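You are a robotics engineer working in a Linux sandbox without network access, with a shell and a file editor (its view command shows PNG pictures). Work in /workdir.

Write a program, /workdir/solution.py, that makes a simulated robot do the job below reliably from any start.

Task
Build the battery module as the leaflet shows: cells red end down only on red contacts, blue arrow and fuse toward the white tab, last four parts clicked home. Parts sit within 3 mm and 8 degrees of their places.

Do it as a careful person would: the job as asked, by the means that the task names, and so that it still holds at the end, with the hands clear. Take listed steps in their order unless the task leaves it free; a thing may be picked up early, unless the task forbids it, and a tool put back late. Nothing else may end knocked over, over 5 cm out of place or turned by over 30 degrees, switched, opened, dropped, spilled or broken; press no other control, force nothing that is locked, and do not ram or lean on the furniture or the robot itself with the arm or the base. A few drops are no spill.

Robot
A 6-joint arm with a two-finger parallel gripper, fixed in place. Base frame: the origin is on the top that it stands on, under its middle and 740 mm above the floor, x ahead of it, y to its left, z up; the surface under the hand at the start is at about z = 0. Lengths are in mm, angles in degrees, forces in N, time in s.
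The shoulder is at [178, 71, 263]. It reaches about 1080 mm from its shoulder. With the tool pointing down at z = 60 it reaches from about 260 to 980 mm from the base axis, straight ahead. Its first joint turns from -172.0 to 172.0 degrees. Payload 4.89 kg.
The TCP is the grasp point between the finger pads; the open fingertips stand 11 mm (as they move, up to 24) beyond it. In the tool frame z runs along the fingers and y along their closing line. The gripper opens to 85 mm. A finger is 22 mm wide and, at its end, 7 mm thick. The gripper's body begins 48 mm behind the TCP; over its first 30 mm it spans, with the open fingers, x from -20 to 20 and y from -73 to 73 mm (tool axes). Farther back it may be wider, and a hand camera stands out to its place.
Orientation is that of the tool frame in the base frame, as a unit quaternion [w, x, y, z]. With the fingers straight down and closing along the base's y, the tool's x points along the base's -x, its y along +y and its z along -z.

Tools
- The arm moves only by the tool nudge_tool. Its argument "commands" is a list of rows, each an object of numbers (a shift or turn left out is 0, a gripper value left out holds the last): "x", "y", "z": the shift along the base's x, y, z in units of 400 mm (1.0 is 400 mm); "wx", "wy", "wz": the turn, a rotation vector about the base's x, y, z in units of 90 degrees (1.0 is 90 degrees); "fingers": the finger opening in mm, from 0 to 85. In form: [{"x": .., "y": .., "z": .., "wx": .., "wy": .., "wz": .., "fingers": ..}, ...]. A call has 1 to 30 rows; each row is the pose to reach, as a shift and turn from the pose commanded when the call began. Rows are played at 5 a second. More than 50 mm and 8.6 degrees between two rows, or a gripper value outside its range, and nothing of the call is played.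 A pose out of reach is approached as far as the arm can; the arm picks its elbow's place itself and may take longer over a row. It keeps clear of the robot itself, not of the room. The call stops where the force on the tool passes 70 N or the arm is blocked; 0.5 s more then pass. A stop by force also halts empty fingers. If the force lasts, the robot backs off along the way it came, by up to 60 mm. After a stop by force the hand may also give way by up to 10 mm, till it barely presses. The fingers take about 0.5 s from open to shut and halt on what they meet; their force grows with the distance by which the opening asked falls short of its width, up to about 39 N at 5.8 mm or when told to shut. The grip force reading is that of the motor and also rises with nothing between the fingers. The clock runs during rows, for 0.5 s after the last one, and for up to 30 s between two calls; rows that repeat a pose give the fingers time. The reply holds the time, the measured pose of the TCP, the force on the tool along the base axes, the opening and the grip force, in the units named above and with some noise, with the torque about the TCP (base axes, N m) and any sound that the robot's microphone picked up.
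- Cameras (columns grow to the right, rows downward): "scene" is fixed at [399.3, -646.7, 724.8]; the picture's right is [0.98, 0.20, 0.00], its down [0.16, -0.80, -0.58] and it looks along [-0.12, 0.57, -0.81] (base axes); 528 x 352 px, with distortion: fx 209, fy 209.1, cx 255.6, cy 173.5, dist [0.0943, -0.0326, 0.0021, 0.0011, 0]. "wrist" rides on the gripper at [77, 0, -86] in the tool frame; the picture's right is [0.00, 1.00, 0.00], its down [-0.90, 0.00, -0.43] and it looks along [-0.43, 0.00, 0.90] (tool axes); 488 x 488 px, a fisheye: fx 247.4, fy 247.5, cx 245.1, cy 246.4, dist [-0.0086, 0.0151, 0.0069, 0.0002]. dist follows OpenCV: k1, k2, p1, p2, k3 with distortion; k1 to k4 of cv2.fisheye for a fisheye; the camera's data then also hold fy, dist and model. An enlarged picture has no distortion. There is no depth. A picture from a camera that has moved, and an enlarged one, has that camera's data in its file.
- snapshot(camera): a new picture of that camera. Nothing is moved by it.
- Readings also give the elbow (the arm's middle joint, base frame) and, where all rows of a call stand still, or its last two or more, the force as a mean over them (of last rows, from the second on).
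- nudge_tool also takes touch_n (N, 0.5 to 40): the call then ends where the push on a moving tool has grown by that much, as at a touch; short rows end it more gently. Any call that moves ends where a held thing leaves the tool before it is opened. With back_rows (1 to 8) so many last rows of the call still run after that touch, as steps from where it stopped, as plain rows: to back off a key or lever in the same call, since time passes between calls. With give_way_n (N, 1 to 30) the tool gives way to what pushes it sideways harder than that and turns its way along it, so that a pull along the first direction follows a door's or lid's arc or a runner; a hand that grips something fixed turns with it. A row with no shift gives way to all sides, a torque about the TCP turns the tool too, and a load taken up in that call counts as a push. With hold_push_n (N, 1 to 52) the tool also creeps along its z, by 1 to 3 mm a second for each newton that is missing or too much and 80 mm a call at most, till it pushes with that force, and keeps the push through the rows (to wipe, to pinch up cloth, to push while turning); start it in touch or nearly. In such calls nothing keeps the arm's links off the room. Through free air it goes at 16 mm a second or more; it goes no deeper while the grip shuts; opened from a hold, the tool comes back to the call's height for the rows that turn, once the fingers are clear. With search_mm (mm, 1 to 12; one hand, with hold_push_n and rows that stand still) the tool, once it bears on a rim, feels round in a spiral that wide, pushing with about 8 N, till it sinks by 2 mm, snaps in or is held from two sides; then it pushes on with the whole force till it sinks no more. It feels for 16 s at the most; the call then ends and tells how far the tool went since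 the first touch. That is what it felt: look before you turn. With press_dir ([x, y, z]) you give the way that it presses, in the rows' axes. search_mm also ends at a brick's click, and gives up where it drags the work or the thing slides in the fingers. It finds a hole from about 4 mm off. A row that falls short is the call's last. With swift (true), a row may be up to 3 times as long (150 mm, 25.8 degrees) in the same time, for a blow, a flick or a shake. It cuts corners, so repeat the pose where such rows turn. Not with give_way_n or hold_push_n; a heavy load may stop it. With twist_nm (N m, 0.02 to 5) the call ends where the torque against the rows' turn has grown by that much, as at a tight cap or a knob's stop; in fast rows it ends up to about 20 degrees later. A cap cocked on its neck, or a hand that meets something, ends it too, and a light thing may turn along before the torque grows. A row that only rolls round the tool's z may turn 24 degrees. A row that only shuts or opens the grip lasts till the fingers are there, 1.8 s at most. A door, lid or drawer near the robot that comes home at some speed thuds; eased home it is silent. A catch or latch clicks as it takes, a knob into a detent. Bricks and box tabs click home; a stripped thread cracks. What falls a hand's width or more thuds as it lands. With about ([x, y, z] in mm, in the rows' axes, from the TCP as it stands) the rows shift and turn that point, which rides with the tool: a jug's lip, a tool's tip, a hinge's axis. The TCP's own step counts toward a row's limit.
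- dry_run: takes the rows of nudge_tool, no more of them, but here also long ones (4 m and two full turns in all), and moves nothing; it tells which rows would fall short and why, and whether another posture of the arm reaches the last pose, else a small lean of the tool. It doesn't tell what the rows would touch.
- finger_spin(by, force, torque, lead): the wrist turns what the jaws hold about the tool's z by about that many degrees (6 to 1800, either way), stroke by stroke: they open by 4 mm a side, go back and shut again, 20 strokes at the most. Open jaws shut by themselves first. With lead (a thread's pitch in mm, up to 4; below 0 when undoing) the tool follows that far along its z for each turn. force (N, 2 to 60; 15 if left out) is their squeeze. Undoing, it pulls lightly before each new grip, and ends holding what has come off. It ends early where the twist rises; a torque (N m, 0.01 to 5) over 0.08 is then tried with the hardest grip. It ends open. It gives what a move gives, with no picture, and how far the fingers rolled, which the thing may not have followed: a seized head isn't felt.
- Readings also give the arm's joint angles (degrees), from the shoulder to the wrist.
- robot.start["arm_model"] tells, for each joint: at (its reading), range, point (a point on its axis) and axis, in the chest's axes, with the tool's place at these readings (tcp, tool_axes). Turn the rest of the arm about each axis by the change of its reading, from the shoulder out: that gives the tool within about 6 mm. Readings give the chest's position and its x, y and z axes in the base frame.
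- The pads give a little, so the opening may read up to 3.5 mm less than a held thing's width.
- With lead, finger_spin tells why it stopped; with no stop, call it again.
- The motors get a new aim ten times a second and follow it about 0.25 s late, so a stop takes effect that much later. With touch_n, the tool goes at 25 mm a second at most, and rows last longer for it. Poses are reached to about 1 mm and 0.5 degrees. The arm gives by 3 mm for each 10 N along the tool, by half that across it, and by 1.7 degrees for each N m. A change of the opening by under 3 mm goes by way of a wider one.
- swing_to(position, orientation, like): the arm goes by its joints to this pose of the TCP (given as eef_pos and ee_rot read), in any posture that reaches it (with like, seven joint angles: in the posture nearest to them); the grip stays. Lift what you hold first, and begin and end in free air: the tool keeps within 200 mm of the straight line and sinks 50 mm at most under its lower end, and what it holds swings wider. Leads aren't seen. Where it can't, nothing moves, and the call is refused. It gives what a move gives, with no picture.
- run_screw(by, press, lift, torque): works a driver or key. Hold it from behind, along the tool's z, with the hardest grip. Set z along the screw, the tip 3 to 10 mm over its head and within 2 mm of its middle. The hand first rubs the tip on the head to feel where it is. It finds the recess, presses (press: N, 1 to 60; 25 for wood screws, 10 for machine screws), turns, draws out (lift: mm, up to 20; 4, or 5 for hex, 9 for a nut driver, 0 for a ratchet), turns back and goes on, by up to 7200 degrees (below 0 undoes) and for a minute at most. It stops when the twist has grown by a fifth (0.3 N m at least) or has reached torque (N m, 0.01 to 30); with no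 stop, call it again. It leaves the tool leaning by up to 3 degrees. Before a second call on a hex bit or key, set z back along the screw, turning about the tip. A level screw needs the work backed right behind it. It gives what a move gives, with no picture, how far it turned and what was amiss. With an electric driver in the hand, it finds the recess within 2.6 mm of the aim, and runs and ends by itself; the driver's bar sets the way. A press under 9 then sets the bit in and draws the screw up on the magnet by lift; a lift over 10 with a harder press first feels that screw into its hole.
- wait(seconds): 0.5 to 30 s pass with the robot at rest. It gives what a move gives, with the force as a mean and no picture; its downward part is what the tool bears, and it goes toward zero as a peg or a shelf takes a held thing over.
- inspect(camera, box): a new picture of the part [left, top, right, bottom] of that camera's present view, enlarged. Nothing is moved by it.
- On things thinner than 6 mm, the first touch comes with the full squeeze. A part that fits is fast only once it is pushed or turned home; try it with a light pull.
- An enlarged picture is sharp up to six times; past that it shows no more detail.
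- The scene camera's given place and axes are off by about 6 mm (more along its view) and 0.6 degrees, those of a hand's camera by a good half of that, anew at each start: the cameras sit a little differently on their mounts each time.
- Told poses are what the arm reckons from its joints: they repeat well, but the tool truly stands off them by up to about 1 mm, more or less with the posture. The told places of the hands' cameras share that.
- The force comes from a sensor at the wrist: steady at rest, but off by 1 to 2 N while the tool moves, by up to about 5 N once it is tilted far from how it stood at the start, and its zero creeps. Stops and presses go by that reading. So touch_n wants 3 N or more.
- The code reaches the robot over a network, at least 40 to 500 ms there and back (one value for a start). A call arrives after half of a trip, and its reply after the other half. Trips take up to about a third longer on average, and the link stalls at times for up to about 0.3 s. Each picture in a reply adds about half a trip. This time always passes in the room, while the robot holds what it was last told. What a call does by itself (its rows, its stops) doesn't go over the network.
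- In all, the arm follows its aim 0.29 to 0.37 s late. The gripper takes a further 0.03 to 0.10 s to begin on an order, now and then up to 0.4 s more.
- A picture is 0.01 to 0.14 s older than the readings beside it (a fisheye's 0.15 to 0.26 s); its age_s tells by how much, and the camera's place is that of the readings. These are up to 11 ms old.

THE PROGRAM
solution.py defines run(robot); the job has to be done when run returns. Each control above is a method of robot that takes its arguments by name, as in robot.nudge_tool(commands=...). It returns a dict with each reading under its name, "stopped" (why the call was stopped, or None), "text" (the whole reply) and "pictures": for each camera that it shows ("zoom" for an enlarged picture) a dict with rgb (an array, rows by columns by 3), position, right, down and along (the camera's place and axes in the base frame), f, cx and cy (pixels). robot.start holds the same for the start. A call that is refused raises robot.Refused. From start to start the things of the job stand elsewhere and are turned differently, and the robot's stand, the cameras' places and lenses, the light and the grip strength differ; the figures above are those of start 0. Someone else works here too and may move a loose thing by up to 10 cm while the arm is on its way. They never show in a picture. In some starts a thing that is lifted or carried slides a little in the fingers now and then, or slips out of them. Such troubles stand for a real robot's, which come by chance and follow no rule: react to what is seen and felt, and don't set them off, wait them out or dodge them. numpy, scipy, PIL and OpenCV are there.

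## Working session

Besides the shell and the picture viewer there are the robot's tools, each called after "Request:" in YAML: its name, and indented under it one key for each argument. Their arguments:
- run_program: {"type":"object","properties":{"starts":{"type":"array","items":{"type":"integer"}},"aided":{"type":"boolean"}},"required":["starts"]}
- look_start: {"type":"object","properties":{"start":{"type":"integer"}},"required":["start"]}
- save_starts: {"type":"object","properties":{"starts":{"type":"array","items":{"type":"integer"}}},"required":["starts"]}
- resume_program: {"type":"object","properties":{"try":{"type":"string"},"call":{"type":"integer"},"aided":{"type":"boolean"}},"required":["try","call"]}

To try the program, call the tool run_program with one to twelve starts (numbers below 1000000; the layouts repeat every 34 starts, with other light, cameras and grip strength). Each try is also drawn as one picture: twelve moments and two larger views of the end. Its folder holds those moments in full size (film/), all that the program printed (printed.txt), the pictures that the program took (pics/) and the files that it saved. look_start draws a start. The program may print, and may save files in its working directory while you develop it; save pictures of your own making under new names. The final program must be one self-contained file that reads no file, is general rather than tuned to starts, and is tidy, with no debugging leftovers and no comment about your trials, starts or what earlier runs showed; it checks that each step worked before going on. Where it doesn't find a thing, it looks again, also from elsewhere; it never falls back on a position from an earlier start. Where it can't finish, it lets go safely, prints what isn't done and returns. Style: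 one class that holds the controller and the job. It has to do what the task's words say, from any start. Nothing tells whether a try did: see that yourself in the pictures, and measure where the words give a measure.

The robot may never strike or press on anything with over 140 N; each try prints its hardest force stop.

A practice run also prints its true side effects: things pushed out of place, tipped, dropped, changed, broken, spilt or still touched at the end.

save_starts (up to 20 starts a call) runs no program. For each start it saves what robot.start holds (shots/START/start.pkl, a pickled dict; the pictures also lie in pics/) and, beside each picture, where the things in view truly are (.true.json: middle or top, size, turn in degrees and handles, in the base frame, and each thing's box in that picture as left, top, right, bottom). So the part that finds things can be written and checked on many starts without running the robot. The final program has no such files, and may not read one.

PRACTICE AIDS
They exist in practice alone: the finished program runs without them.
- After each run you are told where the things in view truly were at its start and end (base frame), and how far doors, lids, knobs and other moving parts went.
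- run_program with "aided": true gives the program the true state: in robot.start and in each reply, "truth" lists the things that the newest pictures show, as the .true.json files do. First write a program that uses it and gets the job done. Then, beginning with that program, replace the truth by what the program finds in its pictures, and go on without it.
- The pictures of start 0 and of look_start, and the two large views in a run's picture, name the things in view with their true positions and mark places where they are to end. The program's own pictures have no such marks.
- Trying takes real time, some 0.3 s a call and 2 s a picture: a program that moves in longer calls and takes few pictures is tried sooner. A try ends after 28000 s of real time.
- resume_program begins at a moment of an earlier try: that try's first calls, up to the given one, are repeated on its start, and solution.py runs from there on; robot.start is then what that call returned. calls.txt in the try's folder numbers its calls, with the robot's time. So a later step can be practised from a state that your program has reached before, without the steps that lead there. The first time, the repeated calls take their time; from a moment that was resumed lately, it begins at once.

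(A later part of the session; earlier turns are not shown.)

```bash
cd /workdir; ls; ls dev runs | head -120; wc -l dev/p*.py; cat dev/build.sh
```

```text
__pycache__
dev
pics
runs
shots
solution.py
start0
dev:
E0.npy
build.sh
cal.pkl
data.py
ed.py
env.py
hooks.py
lib0.py
m.png
m2.png
mont.py
p1_geo.py
p2_shapes.py
p3_fit.py
p4_survey.py
p5_arm.py
p6_motion.py
p7_job.py
resume.py
sheet.py
sheet0.png
sheet1.png
sheet2.png
sim.py
t_collect.py
t_det.py
t_dims.py
t_drops.py
t_slides.py
tri.py
x1.py

runs:
002_start1
004_start8
005_start0
006_start0
007_start0
008_start100
008_start101
009_start9
010_start35
010_start48
011_start37
011_start39
011_start40
011_start45
011_start50
011_start51
011_start55
011_start56
011_start58
011_start61
011_start64
011_start66
012_start0
013_start0
014_start0
015_start0
016_start103
016_start105
016_start107
016_start108
016_start113
016_start116
016_start118
016_start119
016_start123
016_start124
016_start129
016_start132
   90 dev/p1_geo.py
  145 dev/p2_shapes.py
  262 dev/p3_fit.py
  217 dev/p4_survey.py
  180 dev/p5_arm.py
  419 dev/p6_motion.py
  350 dev/p7_job.py
 1663 total
#!/bin/bash
cd /workdir
P="dev/p1_geo.py dev/p2_shapes.py dev/p3_fit.py dev/p4_survey.py dev/p5_arm.py dev/p6_motion.py dev/p7_job.py"
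if [ "$1" = final ]; then cat $P | grep -v '#DBG$' > solution.py; else cat $P dev/hooks.py $1 > solution.py; fi
python3 -m py_compile solution.py && wc -l solution.py
```

```bash
cd /workdir; cat dev/p1_geo.py dev/p2_shapes.py
```

```text
"""Builds the battery module of the leaflet with one arm and its hand camera.

Lengths are in mm, angles in degrees.  A pose is a 4 x 4 matrix.  A part's own frame has its
origin under its middle, z up and x toward the white tab, as the part sits in the module.
"""
import itertools
from collections import Counter
from types import SimpleNamespace as Record

import cv2
import numpy as np
from scipy.optimize import least_squares
from scipy.spatial.transform import Rotation


# ---------------------------------------------------------------- poses

def shift(x=0.0, y=0.0, z=0.0):
    pose = np.eye(4)
    pose[:3, 3] = x, y, z
    return pose


def turn(x=0.0, y=0.0, z=0.0):
    """The pose of a rotation vector."""
    pose = np.eye(4)
    pose[:3, :3] = cv2.Rodrigues(np.radians([x, y, z]))[0]
    return pose


def rotation_vector(pose):
    return Rotation.from_matrix(pose[:3, :3]).as_rotvec(degrees=True)


def inverse(pose):
    back = np.eye(4)
    back[:3, :3] = pose[:3, :3].T
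    back[:3, 3] = -pose[:3, :3].T @ pose[:3, 3]
    return back


def carry(pose, points):
    return np.asarray(points, float) @ pose[:3, :3].T + pose[:3, 3]


def unit(vectors):
    return vectors / np.maximum(np.linalg.norm(vectors, axis=-1, keepdims=True), 1e-9)


def bearing(vector):
    return float(np.degrees(np.arctan2(vector[1], vector[0])))


def wrap(angle):
    return (angle + 180.0) % 360.0 - 180.0


def polar(radius, angle):
    return radius * np.array([np.cos(np.radians(angle)), np.sin(np.radians(angle))])


def standing(x, y, z=0.0, yaw=0.0):
    return shift(x, y, z) @ turn(z=yaw)


def hand(x, y, z, yaw, lean=0.0):
    """A tool pose whose camera faces along yaw; a lean above 0 lowers the camera's side."""
    return standing(x, y, z, yaw) @ turn(y=180.0 - lean)


def spot(pose):
    return pose[:3, 3].copy()


def apart(a, b):
    """The distance between two poses, seen from above."""
    return float(np.linalg.norm(a[:2, 3] - b[:2, 3]))


def tilt(pose):
    return float(np.degrees(np.arccos(np.clip(pose[2, 2], -1.0, 1.0))))


def upright(pose):
    """The pose with its z set plumb by the least turn."""
    axis = unit(np.cross(pose[:3, 2], [0.0, 0.0, 1.0]))
    level = turn(*(axis * tilt(pose))) @ pose
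    level[:3, 3] = pose[:3, 3]
    return level


# ---------------------------------------------------------------- the parts, as convex solids and flat marks

def circle(radius, z, at=(0, 0), corners=36):
    return np.array([[*(polar(radius, a) + at), z] for a in np.linspace(0, 360, corners, endpoint=False)])


def rectangle(x0, x1, y0, y1, z):
    return np.array([[x0, y0, z], [x1, y0, z], [x1, y1, z], [x0, y1, z]], float)


def prism(lower, top, drawn=True):
    upper = lower * [1, 1, 0] + [0, 0, top]
    sides = unit(np.roll(lower, -1, axis=0) - lower)[:, [1, 0, 2]] * [1, -1, 0]
    low, high = lower.min(axis=0), upper.max(axis=0)
    return Record(lower=lower, upper=upper, round=len(lower) > 4, drawn=drawn,
                  middle=(low + high) / 2, half=(high - low) / 2,
                  normals=np.vstack([sides, [0, 0, 1], [0, 0, -1]]),
                  offsets=np.append(np.sum(sides * lower, axis=1), [top, -lower[0, 2]]))


def disc(radius, z0, z1, at=(0, 0), drawn=True):
    return prism(circle(radius, z0, at, 36 if radius > 6 else 12), z1, drawn)


def block(x0, x1, y0, y1, z0, z1, drawn=True):
    return prism(rectangle(x0, x1, y0, y1, z0), z1, drawn)


def shape_of(solids, marks=(), spacing=2.0, paint=(), period=0):
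    """paint holds (colour, points); the shape looks the same after a turn by period, 0 if it is round."""
    return Record(solids=solids, marks=marks, spacing=spacing, paint=paint, period=period,
                  height=max(solid.upper[0, 2] for solid in solids))


def distance(solids, points):
    """From each point to the nearest of the solids; below 0 inside."""
    nearest = np.full(points.shape[:-1], np.inf)
    for solid in solids:
        off = np.abs(points - solid.middle)
        if solid.round:
            off = np.stack([np.hypot(off[..., 0], off[..., 1]), off[..., 2]], axis=-1) - solid.half[1:]
        else:
            off = off - solid.half
        nearest = np.minimum(nearest, np.linalg.norm(np.maximum(off, 0), axis=-1) + np.minimum(off.max(axis=-1), 0))
    return nearest


CONTACT_Z, RIM_Z, PITCH, RACK_Z = 16.0, 24.0, 27.0, 6.0
POCKETS = [polar(PITCH, angle) for angle in range(0, 360, 60)] + [np.zeros(2)]

SHAPES = {
    "base": shape_of([disc(43, 8, CONTACT_Z, drawn=False)]
                     + [disc(4.7, CONTACT_Z, 35, polar(35.7, a), False) for a in range(30, 360, 60)]
                     + [disc(2.0, CONTACT_Z, 31, polar(15.6, a), False) for a in range(30, 360, 60)],
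                     [circle(10.5, CONTACT_Z, at) for at in POCKETS]),
    "fixture": shape_of([block(-70, 70, -70, 70, 0, 8), block(-56, 56, -14, 14, 8, 24), block(-14, 14, -56, 56, 8, 24),
                         disc(43, 8, 36)]),
    "cell": shape_of([disc(13, 0.7, 51.3), disc(13, 51.3, 64.8)], [circle(4.5, 65.3, corners=18)],
                     paint=[("red", np.vstack([circle(13.2, 58), circle(9, 65)])), ("green", circle(13.2, 28))]),
    "bus plate": shape_of([disc(40, 8, 12), block(-4, 4, -7, 7, 12, 51.5)],
                          [np.array([[30.5, -7, 12.3], [39.5, 0, 12.3], [30.5, 7, 12.3]])]
                          + [carry(turn(z=a), rectangle(-20.2, 20.2, 18.4, 28.4, 12.3)) for a in (0, 120, 240)],
                          3.0, [("blue", circle(2, 12.3, (33.5, 0), 6))], 360),
    "sleeve": shape_of([disc(16, 0, 26)], [circle(10.0, 26), circle(8.6, 24.6)]),
    "board": shape_of([disc(38.5, 0, 2.5), block(18.3, 31.7, -17, 17, 2.5, 16.3), block(-31.7, -18.7, -13.2, 13.2, 2.5, 20)],
                      [rectangle(-4.4, 4.4, -7.4, 7.4, 2.5), rectangle(23.6, 26.4, -13.3, 13.3, 16.3)],
                      2.5, [("dark", rectangle(20.5, 29.5, -12, 12, 16.4))], 360),
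    "cap": shape_of([disc(12.35, 0.3, 17.9)],
                    paint=[("blue", np.vstack([circle(8, 18.1, corners=8), circle(12.7, 9, corners=8)]))]),
    "fuse": shape_of([block(-4.25, 4.25, -14.3, 14.3, 12, 32.8), block(-0.4, 0.4, -12.9, -5.1, 0, 12),
                      block(-0.4, 0.4, 5.1, 12.9, 0, 12)], spacing=1.2,
                     paint=[("orange", np.array(list(itertools.product((-4.6, 4.6), (-11, 0, 11), (16, 29)))))], period=180),
    "case": shape_of([disc(42.8, 0, 136)], [circle(41.4, 136)], 4.0),
    "lid": shape_of([disc(40.6, 0, 6, drawn=False), disc(43, 6, 14)],
                    [circle(38, 14), rectangle(-2.8, 2.8, -36, 36, 14)], 3.0, period=180),
    "rack": shape_of([block(-105, 105, -55, 55, 0, RACK_Z), block(-97, 97, -47, 47, RACK_Z, 18)]),
    "rest": shape_of([block(-24, -16, -30, 30, 0, 9), block(16, 24, -30, 30, 0, 9), block(-16, 16, -4, 4, 0, 9)]),
    "fuse block": shape_of([block(-25, 25, -20, 20, 0, 4), block(-19, 19, -8, 8, 4, 18)]),
    "leaflet": shape_of([block(-195, -z / 2, -212, 212, z, z + 45) for z in range(0, 270, 45)]),
}


# ---------------------------------------------------------------- how parts rest and how they are gripped

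UP, SIDE, DOWN = "up", "side", "down"
LYING = {"cell": (13.0, 32.5), "fuse": (4.5, 22.5), "sleeve": (16.0, 13.0), "cap": (12.5, 9.0)}


def resting(kind, rest):
    """The part's pose in a level frame on the table under it; on its side, its z lies along that frame's x."""
    if rest == SIDE:
        height, middle = LYING[kind]
        return shift(z=height) @ turn(y=90) @ shift(z=-middle)
    return np.eye(4) if rest == UP else shift(z=SHAPES[kind].height) @ turn(y=180)


def rest_of(pose):
    return UP if pose[2, 2] > 0.7 else DOWN if pose[2, 2] < -0.7 else SIDE


def footing(kind, pose):
    """The frame under a part in which it rests as in resting."""
    rest = rest_of(pose)
    if rest == SIDE:
        rolls = [pose @ turn(z=roll) for roll in np.arange(0, 360, SHAPES[kind].period or 1.0)]
        pose = min(rolls, key=lambda rolled: rolled[2, 0])
    return pose @ inverse(resting(kind, rest))


def pinch(point, width, depth, floor, yaws, leans=(0, 15, 25, 35, 45), spares=(14, 7), charge=0.0, builds=True):
    """Pads on both sides of point, their tips up to depth past it, but not below floor; leans go either way.

    charge is added to the cost of its grips.  Without builds, it only serves to get the part out into the open.
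    """
    return Record(point=np.array(point, float), width=width, depth=depth, floor=floor, yaws=yaws, spares=spares,
                  charge=charge, builds=builds, leans=sorted({side * lean for lean in leans for side in (1, -1)}))


def makeshift(*arguments, charge=1.5, **options):
    return pinch(*arguments, **options, charge=charge, builds=False)


ALL_ROUND, ACROSS, ENDWISE = range(0, 360, 15), (0, 180), (90, 270)
PINCHES = {
    ("cell", UP): [pinch((0, 0, 50), 26, 10, 0, ALL_ROUND), pinch((0, 0, 59), 26, 6, 0, ALL_ROUND, [0], charge=1)],
    ("cell", SIDE): [pinch((x, 0, 13), 26, 8, 1.5, ACROSS, charge=abs(x) / 50) for x in (0, -14, 14)]
    + [makeshift((x, 0, 13), 26, 5, 1.5, ACROSS) for x in (-28, 28)]
    + [makeshift((0, y, 13), 65, 6, 1.5, ENDWISE) for y in (0, -6, 6)],
    ("bus plate", UP): [pinch((0, 0, 40), 8, 14, 14, ENDWISE), pinch((0, 0, 40), 14, 14, 14, ACROSS, charge=0.5)],
    ("sleeve", UP): [pinch((0, 0, 16), 32, 10, 1.5, ALL_ROUND)],
    ("sleeve", SIDE): [pinch((0, 0, 16), 32, 8, 1.5, ACROSS), makeshift((0, 0, 16), 26, 8, 1.5, ENDWISE)],
    ("board", UP): [pinch((25, 0, 12), 14, 5.5, 5, ENDWISE, spares=(9,)), pinch((25, 0, 12), 33.4, 5.5, 5, ACROSS, charge=1),
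                    makeshift((-25.2, 0, 14), 13, 6, 5, ENDWISE), makeshift((-25.2, 0, 14), 26.4, 6, 5, ACROSS)],
    ("cap", UP): [pinch((0, 0, 13), 25, 5, 1.5, ALL_ROUND)],
    ("cap", SIDE): [pinch((0, 0, 12.5), 25, 8, 1.5, ACROSS), makeshift((0, 0, 12.5), 18, 8, 1.5, ENDWISE)],
    ("fuse", SIDE): [pinch((0, 0, 4.5), 29, 4, 1.2, ACROSS, (0, 15, 30, 38, 45))]
    + [makeshift((x, 0, 4.5), 29, 3, 1.2, ACROSS, (0, 15)) for x in (-12, 11, 15)]
    + [makeshift((-6.1, y, 4.5), 32.8, 3, 1.2, ENDWISE, (0, 15, 25, 35)) for y in (-9, 9)]
    + [makeshift((0, 0, 4.5), 36, 3, 1.2, [a for a in ALL_ROUND if a % 90 in (30, 45, 60)], spares=(20,), charge=3)],
    ("case", UP): [pinch((*polar(41.5, a), 124), 3, 10, 0, (a + 90, a - 90), spares=(14,)) for a in ALL_ROUND],
    ("lid", UP): [pinch((0, 0, 10), 5.6, 4, 5, ENDWISE)]
    + [makeshift((*polar(40, a), 10), 6.5, 4, 5, (a + 90, a - 90), spares=(10,)) for a in ALL_ROUND if a % 180 in range(45, 136)],
}
PINCHES.update({(kind, DOWN): PINCHES[kind, UP] for kind in ("cell", "sleeve", "cap")})
```

```bash
cd /workdir; cat dev/p4_survey.py
```

```text
# ---------------------------------------------------------------- finding things by their colours

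TABLE_RGB = np.array([140.0, 175.0, 200.0], np.float32)
GRID = 3.0


def ramp(value, zero, one):
    return np.clip((value - zero) / (one - zero), 0.0, 1.0)


def table_colour(view):
    pixels = view.rgb.reshape(-1, 3).astype(np.float32)
    r, g, b = pixels.T
    bluish = (b > 1.15 * r) & (g > 1.05 * r) & (b < 1.9 * r) & (g > 60)
    return np.median(pixels[bluish], axis=0) if bluish.mean() > 0.01 else TABLE_RGB


def colour_classes(view):
    """How well each pixel suits each named colour (0 to 1), judged against the table's blue."""
    if view.classes:
        return view.classes
    rgb = cv2.GaussianBlur(view.rgb.astype(np.float32), (0, 0), 0.7) / table_colour(view) * TABLE_RGB + 1.0
    share = rgb / TABLE_RGB
    plain = ((np.ptp(share, axis=2) < 0.12) & (np.abs(share[..., 1] - 1) < 0.35)).astype(np.float32)
    light = (cv2.blur(share[..., 1] * plain, (91, 91)) + 0.02) / (cv2.blur(plain, (91, 91)) + 0.02)
    r, g, b = np.moveaxis(rgb / light[..., None], 2, 0)
    warm, yellow = (r - g) / (r + 20), (g - b) / (r + 20)
    classes = {
        "table": ramp(r / b, 0.84, 0.77) * ramp(r / b, 0.48, 0.58) * ramp(g / b, 1.02, 0.95) * ramp(g, 70, 105),
        "red": ramp(warm, 0.08, 0.25) * ramp(yellow, 0.2, 0.1),
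        "orange": ramp(warm + yellow, 0.14, 0.22) * ramp(warm, 0.0, 0.05) * ramp(yellow, 0.06, 0.13) * ramp(yellow, 0.5, 0.4),
        "green": ramp((g - r) / (g + 10), 0.14, 0.26) * ramp((g - b) / (g + 10), -0.02, 0.08),
        "blue": ramp((b - g) / (b + 20), 0.18, 0.3) * ramp(b, 70, 110),
        "pale": ramp(r / b, 0.78, 0.9) * ramp(r / g, 1.25, 1.12) * ramp(g, 120, 160),
        "white": ramp(r / b, 0.78, 0.88) * ramp(r / g, 1.25, 1.12) * ramp(g, 175, 200),
        "dark": ramp(np.maximum(np.maximum(r, g), b), 150, 105) * ramp(g / b, 1.3, 1.1),
        "black": ramp(np.maximum(np.maximum(r, g), b), 62, 38)}
    classes["cell"] = np.maximum(classes["red"], classes["green"])
    classes["light"] = 1 - classes["dark"]
    classes["open"] = np.maximum(classes["table"], 0.6 * classes["pale"])
    classes["taken"] = 1 - classes["table"]
    classes["bare"] = 1 - classes["green"]
    view.classes.update({name: values.astype(np.float32) for name, values in classes.items()})
    return view.classes


def silhouette(view, pose, solids, grow=2):
    """The pixels that the solids cover."""
    mask = np.zeros(view.rgb.shape[:2], np.uint8)
    for solid in solids:
        rims = np.stack([solid.lower, solid.upper])
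        if not solid.round:
            rims = np.concatenate([rims + share * (np.roll(rims, 1, axis=1) - rims) for share in np.arange(8) / 8], axis=1)
        levels = np.linspace(rims[0], rims[1], 2 + int(solid.half[2] / 25))
        local = carry(inverse(view.pose) @ pose, levels)
        for slab in np.concatenate([local[:-1], local[1:]], axis=1):
            slab = slab[unit(slab)[:, 2] > (-0.2 if view.fisheye else 0.2)]
            if len(slab) > 2:
                cv2.fillConvexPoly(mask, cv2.convexHull(np.round(to_pixels(view, slab)).astype(np.int32)), 1)
    return cv2.dilate(mask, np.ones((2 * grow + 1,) * 2, np.uint8)) > 0


def make_chart(views, frame, half):
    """A level grid round the frame's origin, on which the views' colours are laid at any height."""
    xs, ys = (np.arange(-(size // GRID), size // GRID + 1) * GRID for size in half)
    x, y = np.meshgrid(xs, ys, indexing="ij")
    layers = []
    for view in views:
        rows, columns = np.indices(view.rgb.shape[:2])
        clear = np.hypot(columns - view.centre[0], rows - view.centre[1]) < (1.08 if view.fisheye else 9) * view.focal[0]
        layers.append(Record(view=view, clear=clear.astype(np.float32), pixels={}))
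        for pose, solids in view.screens:
            layers[-1].clear[silhouette(view, pose, solids, 3)] = 0
    return Record(layers=layers, frame=frame, points=carry(frame, np.dstack([x, y, 0 * x])), maps={})


def hide(chart, pose, solids):
    """Leaves out what the solids cover in the chart's pictures."""
    for layer in chart.layers:
        layer.clear[silhouette(layer.view, pose, solids)] = 0
    chart.maps.clear()


def chart_map(chart, colour, z):
    """The colour's mean over the views at that height, and how well each place is seen."""
    if (colour, z) not in chart.maps:
        total = weights = 0.0
        for layer in chart.layers:
            if z not in layer.pixels:
                points = chart.points + [0, 0, z]
                steep = -unit(points - spot(layer.view.pose))[..., 2]
                layer.pixels[z] = project(layer.view, points).astype(np.float32), np.maximum(steep, 0) ** 4
            pixels, steep = layer.pixels[z]
            weight = steep * cv2.remap(layer.clear, pixels, None, cv2.INTER_LINEAR)
            total = total + weight * cv2.remap(colour_classes(layer.view)[colour], pixels, None, cv2.INTER_LINEAR)
            weights = weights + weight
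        seen = ramp(weights, 0.0, 0.04)
        chart.maps[colour, z] = np.dstack([seen * total / (weights + 1e-6), seen]).astype(np.float32)
    return chart.maps[colour, z]


def patch(x0, x1, y0, y1):
    return np.array([(x, y) for x in np.arange(x0, x1 + 0.1, 1.5) for y in np.arange(y0, y1 + 0.1, 1.5)])


def ring(inner, outer, at=(0, 0)):
    points = patch(-outer, outer, -outer, outer)
    radius = np.linalg.norm(points, axis=1)
    return points[(radius >= inner) & (radius <= outer)] + at


def matches(chart, pattern, count, least=0.2):
    """The best places of a pattern of colours on the chart, as (score, pose), best first."""
    best, yaws = np.zeros(chart.points.shape[:2]), np.zeros(chart.points.shape[:2])
    for yaw in pattern.yaws:
        score = 1.0
        for colour, z, points, enough in pattern.patches:
            cells = np.round(points @ turn(z=yaw)[:2, :2].T / GRID).astype(int)
            reach = np.abs(cells).max()
            kernel = np.zeros((2 * reach + 1,) * 2, np.float32)
            np.add.at(kernel, tuple((cells + reach).T), 1.0 / len(cells))
            mean = cv2.filter2D(chart_map(chart, colour, z), -1, kernel, borderType=cv2.BORDER_CONSTANT)
            value = mean[..., 0] / np.maximum(mean[..., 1], 0.5)
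            score = score * (np.minimum(value / enough, 1.0) * 0.9 + 0.1 * value)
        yaws[score > best] = yaw
        best = np.maximum(best, score)
    best[np.linalg.norm(chart.points[..., :2] - SHOULDER[:2], axis=-1) < 170] = 0
    found = []
    while len(found) < count and best.max() > least:
        at = np.unravel_index(best.argmax(), best.shape)
        found.append((float(best[at]), standing(*chart.points[at][:2], 0, bearing(chart.frame[:3, 0]) + yaws[at])))
        best[np.linalg.norm(chart.points - chart.points[at], axis=-1) < pattern.spacing] = 0
    return found


def frame_of(half_x, half_y, inner, outer):
    """A rectangular band from inner to outer beyond the given half sizes."""
    points = patch(-half_x - outer, half_x + outer, -half_y - outer, half_y + outer)
    return points[np.max(np.abs(points) - [half_x, half_y], axis=1) >= inner]


def pattern_of(kind, spacing, *patches, yaws=(0,), rest=UP):
    """patches are (colour, height, points, the share of them that is enough); rest is how the thing lies there."""
    return Record(kind=kind, spacing=spacing, patches=patches, yaws=yaws, rest=rest)


BASE_PATTERN = pattern_of(
    "fixture", 80, ("red", 16, np.vstack([ring(0, 8, at) for at in POCKETS[:6:2]]), 0.9),
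    ("orange", 16, np.vstack([ring(0, 5, polar(52, a)) for a in (90, 180, 270)]), 0.8),
    ("white", 9, np.vstack([ring(0, 14, polar(72, a)) for a in (45, 135, 225, 315)]), 0.8), yaws=range(0, 360, 10))
PATTERNS = [
    pattern_of("case", 80, ("black", 130, ring(0, 36), 0.8), ("dark", 68, ring(0, 40), 0.95), ("dark", 9, ring(0, 40), 0.95),
               ("light", 130, ring(50, 58), 0.6), ("open", 0, ring(50, 70), 0.3)),
    pattern_of("leaflet", 200, ("pale", 0, patch(-16, -4, -204, 204), 0.95), ("table", 0, patch(4, 16, -204, 204), 0.95),
               ("pale", 0, np.vstack([patch(-24, -4, *ends) for ends in ((-206, -186), (186, 206))]), 0.8),
               ("table", 0, np.vstack([patch(-16, 0, *ends) for ends in ((-240, -220), (220, 240))]), 0.7),
               yaws=range(-30, 31, 2)),
    pattern_of("cell", 24, ("red", 68, ring(6, 11), 0.8), ("cell", 45, ring(6, 10), 0.8), ("cell", 16, ring(6, 10), 0.6)),
    pattern_of("cell", 24, ("green", 16, patch(-29, 13, -9, 9), 0.85), ("red", 16, patch(21, 30, -9, 9), 0.7),
               ("bare", 16, np.vstack([patch(-29, 13, *ends) for ends in ((-22, -17), (17, 22))]), 0.9),
               yaws=range(0, 360, 15), rest=SIDE),
    pattern_of("board", 70, ("green", 9, ring(0, 36), 0.55), ("green", 9, ring(28, 36), 0.6), ("bare", 9, ring(46, 54), 0.9)),
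    pattern_of("cell", 24, ("pale", 68, ring(0, 8), 0.7), ("green", 24, ring(0, 10), 0.3), ("cell", 9, ring(0, 10), 0.3),
               ("bare", 68, ring(18, 22), 0.7), rest=DOWN),
    pattern_of("fuse", 24, ("orange", 9, ring(0, 10), 0.8), rest=SIDE),
    pattern_of("cap", 24, ("blue", 16, ring(0, 10), 0.8), ("open", 9, ring(22, 30), 0.6)),
    pattern_of("bus plate", 70, ("white", 9, ring(14, 37), 0.85), ("table", 9, ring(46, 54), 0.8)),
    pattern_of("lid", 80, ("dark", 9, ring(0, 39), 0.95), ("open", 9, ring(49, 58), 0.85)),
    pattern_of("rack", 100, ("pale", 9, frame_of(105, 55, -12, -3), 0.85), ("table", 0, frame_of(105, 55, 5, 14), 0.9),
               yaws=range(0, 180, 6)),
    pattern_of("fuse block", 40, ("white", 9, frame_of(25, 20, -12, -3), 0.85), ("table", 0, frame_of(25, 20, 6, 12), 0.85),
               yaws=range(0, 180, 15)),
    pattern_of("rest", 40, ("dark", 9, np.vstack([patch(x - 1.5, x + 1.5, -27, 27) for x in (-20, 20)]), 0.85),
               ("table", 0, np.vstack([patch(-9, 9, *ends) for ends in ((-27, -12), (12, 27))]), 0.8), yaws=range(0, 180, 15)),
    pattern_of("sleeve", 30, ("dark", 24, ring(0, 5), 0.6), ("light", 24, ring(12, 15), 0.8),
               ("pale", 24, ring(11, 14), 0.25), ("table", 9, ring(24, 32), 0.8)),
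    pattern_of("sleeve", 30, ("taken", 24, ring(0, 11), 0.9), ("table", 9, ring(27, 35), 0.8), rest=SIDE),
]
STRAY_COLOURS = {"cell": "green", "fuse": "orange", "cap": "blue"}


def thing_at(kind, pose, pattern=None, floor=0.0):
    """pattern is what it was found by; floor is the height of what it rests on."""
    return Record(kind=kind, pose=pose, solids=SHAPES[kind].solids, pattern=pattern, floor=floor)


def find_things(chart, wanted, least=0.6):
    """Up to so many things of each kind.  Each one that is found is hidden from the search for the next."""
    things = []
    for pattern in PATTERNS:
        count = wanted.get(pattern.kind, 0) - sum(thing.kind == pattern.kind for thing in things)
        if pattern.kind == "bus plate":
            hide(chart, chart.frame, SHAPES["fixture"].solids)
        for score, place in matches(chart, pattern, count, least) if count > 0 else ():
            things.append(thing_at(pattern.kind, place @ resting(pattern.kind, pattern.rest), pattern))
            things[-1].score = score  #DBG
            hide(chart, things[-1].pose, things[-1].solids)
    return things


def find_stray(chart, kind, known):
    """A part of this kind where its colour shows best outside of the known things, at any height; or None."""
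    best, stray = 0.7, None
    for z in range(9, 140, 10):
        mean = cv2.blur(chart_map(chart, STRAY_COLOURS[kind], z), (5, 5))
        shares = mean[..., 0] / np.maximum(mean[..., 1], 0.5)
        points, shares = chart.points[shares > best] + [0, 0, z], shares[shares > best]
        for thing in known:
            shares *= distance(thing.solids, carry(inverse(thing.pose), points)) > 6
        if shares.any():
            best, point = shares.max(), points[shares.argmax()]
            floor = max(z - LYING[kind][0], 1.0)
            stray = thing_at(kind, standing(*point[:2], floor) @ resting(kind, SIDE), floor=floor)
            print('DBG stray', kind, point, best)  #DBG
    return stray
```

```bash
cd /workdir; cat dev/p3_fit.py dev/p5_arm.py
```

```text
# ---------------------------------------------------------------- pictures

def camera_pose(picture):
    axes = np.column_stack([picture["right"], picture["down"], picture["along"]])
    pose = shift(*picture["position"])
    pose[:3, :3] = Rotation.from_matrix(axes).as_matrix()
    return pose


def make_view(picture, mount_error=np.eye(4)):
    return Record(rgb=np.asarray(picture["rgb"]), pose=camera_pose(picture) @ mount_error,
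                  focal=np.array([picture["f"], picture.get("fy", picture["f"])]),
                  centre=np.array([picture["cx"], picture["cy"]]),
                  dist=picture.get("dist"), fisheye=picture.get("model") == "fisheye", slopes={},
                  classes={}, screens=[])


def to_pixels(view, points):
    """Pixels of points given in the camera's own frame."""
    side, depth = points[..., :2], points[..., 2:]
    if view.fisheye:
        off = np.linalg.norm(side, axis=-1, keepdims=True)
        angle = np.arctan2(off, depth)
        flat = side / np.maximum(off, 1e-9) * angle * np.polyval([*view.dist[::-1], 1.0], angle ** 2)
    else:
        flat = side / np.maximum(depth, 1e-3)
        if view.dist is not None:
            square = np.sum(flat ** 2, axis=-1, keepdims=True)
            flat = flat * (1.0 + view.dist[0] * np.minimum(square, 2.0) + view.dist[1] * np.minimum(square, 2.0) ** 2)
    return flat * view.focal + view.centre


def project(view, points):
    return to_pixels(view, carry(inverse(view.pose), points))


def sample(image, pixels):
    """The image's values at the pixels; zero outside of it."""
    flat = np.clip(pixels, -9.0, 9999.0).reshape(-1, 2).astype(np.float32)
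    grid = np.zeros((-(-len(flat) // 1000) * 1000, 2), np.float32)
    grid[:len(flat)] = flat
    values = cv2.remap(image, grid.reshape(-1, 1000, 2), None, cv2.INTER_LINEAR)
    return values.reshape(len(grid), -1)[:len(flat)].reshape(pixels.shape[:-1] + image.shape[2:])


def within(view, pixels, margin=3):
    return np.all((pixels > margin) & (pixels < np.array(view.rgb.shape[1::-1]) - 1 - margin), axis=-1)


def slopes(view, blur):
    """The colour structure tensor (xx, xy, yy) of a picture, blurred by so many pixels."""
    blur = round(max(blur, 1.3) * 2) / 2
    if blur not in view.slopes:
        rgb = (view.rgb.astype(np.float32) / 255.0) ** 0.75
        colours = np.dstack([rgb.mean(axis=2), rgb[..., 0] - rgb[..., 1], rgb[..., 2] - rgb[..., 1]])
        colours = cv2.GaussianBlur(colours, (0, 0), blur) * float(2.5 * np.hypot(blur, 1.0) / 8.0)
        dx, dy = cv2.Sobel(colours, cv2.CV_32F, 1, 0), cv2.Sobel(colours, cv2.CV_32F, 0, 1)
        view.slopes[blur] = np.dstack([(dx * dx).sum(2), (dx * dy).sum(2), (dy * dy).sum(2)]).astype(np.float32)
    return view.slopes[blur]


def contrast(tensor, pixels, normals):
    """The size of the colour step across the given normals, less the step along them."""
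    t = sample(tensor, pixels)
    x, y = normals[..., 0], normals[..., 1]
    return np.sqrt(np.maximum((t[..., 0] - t[..., 2]) * (x * x - y * y) + 4 * t[..., 1] * x * y, 0.0))


# ---------------------------------------------------------------- fitting shapes to edges

def blocked(solid, points, eye):
    """Whether the convex solid lies between each point and the eye."""
    start, end = points @ solid.normals.T - solid.offsets + 0.15, solid.normals @ eye - solid.offsets + 0.15
    with np.errstate(divide="ignore", invalid="ignore"):
        cut = start / (start - end)
    enter = np.where(start > 0, np.where(end < 0, cut, np.inf), 0.0).max(axis=1)
    leave = np.where((start <= 0) & (end > 0), cut, 1.0).min(axis=1)
    return enter < leave


def hidden(points, eye, screens):
    """Whether one of the screens, each a pose and its solids, lies between each point and the eye."""
    covered = np.zeros(len(points), bool)
    for pose, solids in screens:
        back = inverse(pose)
        for solid in solids:
            covered |= blocked(solid, carry(back, points), carry(back, eye))
    return covered


def along_lines(starts, ends, spacing):
    counts = np.maximum(np.round(np.linalg.norm(ends - starts, axis=1) / spacing), 1).astype(int)
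    line = np.repeat(np.arange(len(starts)), counts)
    share = np.concatenate([(np.arange(n) + 0.5) / n for n in counts])[:, None]
    return starts[line] + share * (ends - starts)[line], unit(ends - starts)[line]


def visible_edges(shape, eye, screens=()):
    """Points and directions on the shape's edges that the eye sees, all in the shape's frame."""
    starts, ends = [], []
    for solid in shape.solids:
        if solid.drawn:
            facing = solid.normals @ eye > solid.offsets
            sides, top, bottom = facing[:-2], facing[-2], facing[-1]
            corners = sides != np.roll(sides, 1) if solid.round else sides | np.roll(sides, 1)
            for ring, shown in ((solid.upper, sides | top), (solid.lower, sides | bottom)):
                starts.append(ring[shown])
                ends.append(np.roll(ring, -1, axis=0)[shown])
            if solid.upper[0, 2] - solid.lower[0, 2] > 4:
                starts.append(solid.lower[corners])
                ends.append(solid.upper[corners])
    for mark in shape.marks:
        starts.append(mark)
        ends.append(np.roll(mark, -1, axis=0))
    points, directions = along_lines(np.vstack(starts), np.vstack(ends), shape.spacing)
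    seen = ~hidden(points, eye, ((np.eye(4), shape.solids), *screens))
    return points[seen], directions[seen]


def outline(view, shape, pose, screens=()):
    """The shape's edge points in a picture: in its frame, as pixels, their normals, and pixels per mm."""
    back = inverse(pose)
    points, directions = visible_edges(shape, carry(back, spot(view.pose)), [(back @ p, s) for p, s in screens])
    pixels = project(view, carry(pose, points))
    run = project(view, carry(pose, points + 0.1 * directions)) - pixels
    scale = view.focal[0] / np.linalg.norm(carry(pose, [0, 0, shape.height / 2]) - spot(view.pose))
    keep = within(view, pixels) & (np.linalg.norm(run, axis=1) > 0.02 * scale)
    return points[keep], pixels[keep], unit(run[keep])[:, ::-1] * [1, -1], scale


def nearest_edges(view, pixels, normals, reach, blur):
    """How far along each normal the best edge lies, in pixels, and how clear it is (0 to 1)."""
    steps = np.linspace(-reach, reach, 21)
    profile = contrast(slopes(view, blur), pixels[:, None] + steps[:, None] * normals[:, None], normals[:, None])
    inner = profile[:, 1:-1]
    peaks = (inner >= profile[:, :-2]) & (inner > profile[:, 2:])
    merit = peaks * inner / (inner + 0.08) * np.exp(-(steps[1:-1] / reach) ** 2)
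    best, rows = merit.argmax(axis=1) + 1, np.arange(len(pixels))
    low, mid, high = (profile[rows, best + k] for k in (-1, 0, 1))
    fine = np.clip(0.5 * (high - low) / np.maximum(2 * mid - low - high, 1e-6), -0.5, 0.5)
    return steps[best] + fine * (steps[1] - steps[0]), peaks[rows, best - 1] * mid ** 2 / (mid ** 2 + 0.04 ** 2)


def align(views, shape, arrange, spread, reaches, screens=(), start=0.0):
    """Least squares of the shape's edges over some numbers that are zero give or take spread.

    arrange(numbers) gives the shape's pose and the cameras' poses.  Returns the numbers and the
    share of the edge points that have an edge of the picture on them.
    """
    spread = np.asarray(spread, float)
    free, numbers, support = np.flatnonzero(spread), np.zeros(len(spread)) + start, 0.0
    for reach in reaches:
        pose, cameras = arrange(numbers)
        targets = []
        for view, camera in zip(views, cameras):
            moved = Record(**{**vars(view), "pose": camera})
            points, pixels, normals, scale = outline(moved, shape, pose, [*screens, *view.screens])
            if len(points) < 8:
                return numbers, 0.0
            offset, clear = nearest_edges(view, pixels, normals, max(reach * scale, 3.0), 0.15 * reach * scale)
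            targets.append((view, points, pixels + offset[:, None] * normals, normals / scale, clear))

        def misses(trial):
            pose, cameras = arrange(trial)
            return np.concatenate([np.sum((to_pixels(view, carry(inverse(camera) @ pose, points)) - goal) * normals, 1)
                                   for (view, points, goal, normals, _), camera in zip(targets, cameras)])

        clear = np.concatenate([target[4] for target in targets])
        miss = misses(numbers)
        jacobian = np.column_stack([(misses(numbers + 0.01 * np.eye(len(spread))[k]) - miss) / 0.01 for k in free])
        step, prior = np.zeros(len(free)), np.diag(spread[free] ** -2.0)
        for width in (0.6, 0.4, 0.25, 0.2):
            weight = clear / (1 + ((miss + jacobian @ step) / (width * reach)) ** 2) ** 2 / (0.25 + 0.25 * reach) ** 2
            weighted = jacobian.T * weight
            step = -np.linalg.solve(weighted @ jacobian + prior, weighted @ miss + prior @ numbers[free])
        numbers[free] += step
        support = float(np.mean(clear * (np.abs(miss + jacobian @ step) < 0.45)))
    return numbers, support


def fit(views, shape, guess, spread, frame=None, reaches=(3, 2, 1.2, 0.8, 0.8), screens=()):
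    """The pose near the guess that suits the edges best, and its support.

    spread says how far the shape may be shifted and turned along and about the frame's axes.
    """
    frame = shift(*spot(guess)) if frame is None else frame
    held = inverse(frame) @ guess
    cameras = [view.pose for view in views]

    def arrange(numbers):
        return frame @ shift(*numbers[:3]) @ turn(*numbers[3:]) @ held, cameras

    numbers, support = align(views, shape, arrange, spread, reaches, screens)
    return arrange(numbers)[0], support


def painted(view, shape, pose, screens=(), shifts=0.0):
    """How well the shape's colours show where they belong, from 0 to 1."""
    shares = []
    for colour, points in shape.paint:
        points = carry(pose, points)
        points = points[~hidden(points, spot(view.pose), [(pose, shape.solids), *screens])]
        if len(points):
            shares.append(sample(colour_classes(view)[colour], project(view, points + shifts)).mean(axis=-1))
    return np.mean(shares, axis=0) if shares else 1.0


def scan(views, shape, poses, span, step, screens=(), heights=(0.0,)):
    """The best of the poses, each tried on a grid of shifts."""
    ticks = np.arange(-span, span + step / 2, step)
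    shifts = np.array(list(itertools.product(ticks, ticks, heights)))
    best = (-1.0, poses[0])
    for pose in poses:
        score = np.zeros(len(shifts))
        for view in views:
            points, _, normals, scale = outline(view, shape, pose, [*screens, *view.screens])
            if len(points):
                pixels = project(view, carry(pose, points) + shifts[:, None])
                size = contrast(slopes(view, 0.6 * step * scale), pixels, normals)
                score += np.mean(size / (size + 0.1), axis=1) + 0.3 * painted(view, shape, pose, screens, shifts[:, None])
        if score.max() > best[0]:
            best = (score.max(), shift(*shifts[score.argmax()]) @ pose)
    return best[1]


def fit_freely(views, shape, middle, screens):
    """The pose and support of a shape whose middle is within some 25 mm of this point, however it is turned."""
    fits, centring = [], shift(z=-shape.height / 2)
    for slope in np.arange(0, 181, 22.5):
        yaws = np.linspace(0, 360, max(1, round(20 * np.sin(np.radians(slope)))), endpoint=False)
        guesses = [standing(*middle, yaw) @ turn(y=slope) @ centring for yaw in yaws]
        start = scan(views, shape, guesses, 24, 4, screens, range(-20, 21, 5))
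        fits.append(fit(views, shape, start, [6, 6, 6, 12, 12, 12], start @ inverse(centring), (6, 5, 4, 3, 2, 1.2, 0.8, 0.8), screens))
    return max(fits, key=lambda result: result[1] + 0.3 * painted(views[0], shape, result[0], screens))


def calibrate(views, base):
    """The error of the hand camera's mount and the base's pose, from several close views of its contacts."""
    shape, spread = SHAPES["base"], np.array([4, 4, 4, 0.6, 0.6, 0.6, 9, 9, 5])
    centres, seen = np.array([[*at, CONTACT_Z] for at in POCKETS]), []
    for view in views:
        guesses = [base @ standing(0, 0, z, yaw) for z in (-6, 0, 6) for yaw in (-6, 0, 6)]
        pose, support = fit([view], shape, scan([view], shape, guesses, 21, 3), [5, 5, 6, 1, 1, 5], reaches=(4, 3, 2, 1, 1))
        if support > 0.5:
            seen.append((view, project(view, carry(pose, centres))))

    def arrange(numbers):
        error = shift(*numbers[:3]) @ turn(*numbers[3:6])
        return base @ standing(*numbers[6:8], 0, numbers[8]), error

    def misses(numbers):
        pose, error = arrange(numbers)
        return np.concatenate([(to_pixels(view, carry(inverse(view.pose @ error) @ pose, centres)) - pixels).ravel()
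                               for view, pixels in seen] + [numbers / spread])

    def in_views(numbers):
        pose, error = arrange(numbers)
        return pose, [view.pose @ error for view in views]

    numbers, support = align(views, shape, in_views, spread, (2, 1.2, 0.8, 0.8), start=least_squares(misses, 0 * spread).x)
    return *arrange(numbers), support

# ---------------------------------------------------------------- the arm and the hand, as balls

SHOULDER = np.array([60.0, 0.0, 263.0])
UPPER_ARM, FOREARM, WRIST_SIDE, WRIST_LINK, TOOL_LENGTH = 425.0, 392.0, 134.0, 100.0, 242.0
ROLL_LIMIT = 170.0
STAND = [block(-130, 152, -220, 146, 68, 100), disc(75, 100, 335, SHOULDER[:2]), disc(28, 100, 1200, (-82, -170))]
OPEN = 85.0


def tip_length(opening):
    """How far the fingertips stand beyond the TCP."""
    return float(np.interp(opening, [0, 14, 26, 40, 60, 85], [24.1, 24.4, 23.9, 22.6, 18.8, 10.7]))


def finger_solids(opening):
    tip, inner = tip_length(opening), max(opening, 0.0) / 2
    parts = ((11.5, inner - 0.3, inner + 9, tip - 38, tip + 0.5), (14, inner + 3, inner + 32, tip - 60, tip - 24))
    return [block(-w, w, *sorted((side * y0, side * y1)), z0, z1) for w, y0, y1, z0, z1 in parts for side in (1, -1)] \
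        + [block(-21, 21, -74, 74, -150, -47)]


def hand_balls(opening):
    """Rows of x, y, z, radius and the room that the ball should have, in the tool's frame."""
    tip, inner = tip_length(opening), opening / 2
    finger = [(x, inner + 3.6, tip - back, 3.6, 3) for x in (-7.6, 0, 7.6) for back in (3.6, 12, 20)]
    finger += [(x, inner + 8, tip - 30, 8, 4) for x in (-5, 5)]
    finger += [(0, inner + 18, tip - 46, 14, 5), (0, inner / 2 + 38, -64, 16, 8), (0, inner / 3 + 10, -58, 20, 8)]
    body = [(0, 0, z, 40, 12) for z in (-100, -130, -165, -200)]
    cameras = [(84, 0, -98, 23, 12), (55, 0, -110, 14, 12), (-52, 0, -90, 26, 12)]
    return np.array(finger + [(x, -y, z, r, room) for x, y, z, r, room in finger] + body + cameras, float)


def grip_of(frame, at, yaw, lean, spare):
    """The tool's pose for a pinch on a part that rests in frame.

    Where the floor keeps leaning tips short of the point, the hand goes on till the pads' low corners are beside it.
    """
    slant = np.radians(abs(lean))
    depth = min(at.depth, (at.point[2] - at.floor - 11.0 * np.sin(slant)) / np.cos(slant))
    onward = shift(*polar(2.0 * max(-depth, 0.0) * np.sign(lean), yaw))
    pose = frame @ onward @ hand(*at.point, yaw, lean) @ shift(z=depth - tip_length(at.width))
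    return Record(pose=pose, at=at, lean=lean, opening=at.width + spare,
                  pivot=shift(*carry(inverse(pose) @ frame, at.point)))


def holds(grip, gap):
    """Whether fingers that read this gap have the part between them."""
    vague = 0.0 if grip.at.builds else 6.0
    return max(grip.at.width - 4.5 - vague, grip.at.width / 3) < gap < grip.at.width + 2.5 + vague


def grips_of(kind, pose):
    frame = footing(kind, pose)
    return [grip_of(frame, at, yaw, lean, spare) for at in PINCHES.get((kind, rest_of(pose)), ())
            for yaw in at.yaws for lean in at.leans for spare in at.spares]


def posture(poses):
    """For a stack of tool poses: whether the arm reaches each, the last joint's angle and the links' balls."""
    ahead = poses[:, :3, 2]
    wrist = poses[:, :3, 3] - TOOL_LENGTH * ahead
    out = wrist - SHOULDER
    radius = np.hypot(out[:, 0], out[:, 1])
    swing = np.arctan2(out[:, 1], out[:, 0]) - np.arcsin(np.minimum(WRIST_SIDE / np.maximum(radius, 1.0), 1.0))
    side = np.column_stack([-np.sin(swing), np.cos(swing), np.zeros(len(poses))])
    link = unit(np.cross(ahead, side))
    bend = wrist - WRIST_LINK * link
    chord = bend - WRIST_SIDE * side - SHOULDER
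    span = np.linalg.norm(chord, axis=1, keepdims=True)
    along = (UPPER_ARM ** 2 - FOREARM ** 2 + span ** 2) / (2 * span)
    across = np.sqrt(np.maximum(UPPER_ARM ** 2 - along ** 2, 0.0))
    elbow = SHOULDER + along * unit(chord) + across * np.cross(unit(chord), side)
    facing = -poses[:, :3, 0]
    roll = np.degrees(np.arctan2(-np.sum(np.cross(facing, link) * ahead, axis=1), np.sum(facing * link, axis=1)))
    reached = (span[:, 0] > 170) & (span[:, 0] < UPPER_ARM + FOREARM - 8) & (radius > WRIST_SIDE + 60)
    centres = [wrist, wrist - 50 * link, bend, bend - 65 * side, bend - 130 * side]
    centres += [elbow + share * (SHOULDER + chord - elbow) for share in np.linspace(0, 0.85, 6)]
    radii = [52, 46, 52, 50, 56] + [60] + [46] * 5
    return reached & (np.abs(roll) < ROLL_LIMIT), roll, np.stack(centres, axis=1), np.array(radii, float)


def within_reach(pose):
    """The pose, drawn in toward the shoulder as far as the arm's length asks."""
    inward = np.append(unit(SHOULDER[:2] - pose[:2, 3]), 0.0)
    options = [pose] + [shift(*(inward * length)) @ pose for length in range(15, 150, 15)]
    return options[np.argmax(posture(np.array(options))[0])]


def leaning(pose):
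    """A tool pose as the rotation vector that leans it from straight down, and its yaw before that."""
    lean = unit(np.cross([0.0, 0.0, -1.0], pose[:3, 2])) * (180.0 - tilt(pose))
    return lean, bearing(-(turn(*-lean) @ pose)[:3, 0])


def straight(start, goal, step=45.0, step_turn=8.0):
    """The poses after start on the direct way to the goal."""
    move, twist = spot(goal) - spot(start), rotation_vector(goal @ inverse(start))
    count = max(1, int(np.ceil(max(np.linalg.norm(move) / step, np.linalg.norm(twist) / step_turn))))
    poses = []
    for share in np.arange(1, count + 1) / count:
        poses.append(turn(*(twist * share)) @ start)
        poses[-1][:3, 3] = spot(start) + move * share
    return poses


def joined(corners, step=45.0):
    """The poses after the first corner on the direct ways from each to the next."""
    return [pose for start, goal in zip(corners, corners[1:]) for pose in straight(start, goal, step)]


def way_up(pose, height, slant):
    """The corners of a way from the pose up to that height: back along the fingers by up to slant, then straight up."""
    corners = [pose]
    if height > pose[2, 3]:
        corners.append(pose @ shift(z=-min((pose[2, 3] - height) / min(pose[2, 2], -0.5), slant)))
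        if height > corners[-1][2, 3] + 1:
            corners.append(shift(z=height - corners[-1][2, 3]) @ corners[-1])
        corners[-1] = within_reach(corners[-1])
    return corners


def swing_round(start, goal, bulge):
    """The poses after start on a way round the first joint that keeps the last joint within its range."""
    ends = []
    for pose, roll in zip((start, goal), posture(np.array([start, goal]))[1]):
        out, (lean, yaw) = spot(pose) - SHOULDER, leaning(pose)
        azimuth = bearing(out)
        plain_yaw = azimuth - 15.0 - roll
        ends.append(np.array([np.hypot(out[0], out[1]), azimuth, pose[2, 3], plain_yaw + wrap(yaw - plain_yaw), *lean]))
    change = ends[1] - ends[0]
    length = np.linalg.norm([abs(change[0]) + 3 * bulge, np.radians(change[1]) * (max(ends[0][0], ends[1][0]) + bulge),
                             change[2]])
    count = max(1, int(np.ceil(max(length / 45.0, np.linalg.norm(change[3:]) / 7.5))))
    poses = []
    for share in np.arange(1, count + 1) / count:
        radius, azimuth, z, yaw, *lean = ends[0] + change * share
        place = SHOULDER[:2] + polar(radius + bulge * np.sin(np.pi * share), azimuth)
        poses.append(shift(*place, z) @ turn(*lean) @ hand(0, 0, 0, yaw))
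    return poses


def rows_between(start, poses):
    """The rows of nudge_tool for these poses, with the turn carried on past half a circle."""
    rows, before = [], np.zeros(3)
    for pose in poses:
        twist = rotation_vector(pose @ inverse(start))
        before = min(twist, twist - 360.0 * unit(twist), key=lambda option: np.linalg.norm(option - before))
        values = np.append((spot(pose) - spot(start)) / 400.0, before / 90.0)
        rows.append(dict(zip(("x", "y", "z", "wx", "wy", "wz"), map(float, values))))
    return rows


# ---------------------------------------------------------------- the job

def step_of(kind, on, at, entry, slack, rest=UP, clear=0.0, click=0.0):
    """The part goes to at in the frame of the part named on.

    It is felt in from entry above that, and is past all that it can catch on at slack.  The hand lets go
    at clear above it at the latest.  click is the hardest push for a part that snaps in.
    """
    return Record(kind=kind, on=on, at=at, entry=entry, slack=slack, rest=rest, clear=clear, click=click)


STEPS = [step_of("cell", "base", (*POCKETS[k], CONTACT_Z), 24, 2.5) for k in (1, 3, 5)] \
    + [step_of("cell", "base", (*POCKETS[k], CONTACT_Z), 70, 2.5, DOWN, clear=18) for k in (0, 2, 4)] \
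    + [step_of("cell", "base", (*POCKETS[6], CONTACT_Z), 70, 2.5, clear=18),
       step_of("bus plate", "base", (0, 0, CONTACT_Z + 56.5), 13, 2.8),
       step_of("sleeve", "bus plate", (0, 0, 12), 47, 4),
       step_of("board", "bus plate", (0, 0, 38), 21, 4),
       step_of("cap", "board", (0, 0, 2.5), 18, 5, click=26),
       step_of("fuse", "board", (25, 0, 4.3), 16, 8, clear=5, click=14),
       step_of("case", "base", (0, 0, RIM_Z), 133, 4, click=26),
       step_of("lid", "case", (0, 0, 129.5), 14, 4, clear=14, click=26)]
PRESS_POINTS = {"cap": (0, 0, 18), "fuse": (0, 0, 33), "case": (0, 42, 136), "lid": (0, 0, 14)}
SIDE_STEPS = [polar(radius, way) for radius in (1.2, 2.4) for way in (0, 180, 90, 270)]
FURNITURE = ("leaflet", "rack", "rest", "fuse block")
LOOKOUTS = [(50, 240), (50, 0), (50, -240), (190, 130), (190, -130), (-70, 130), (-70, -130), (50, 430), (50, -430)]
CHART_SIZE = (420, 630)
HOVER, LIFT, TRIES = 45.0, 18.0, 12
```

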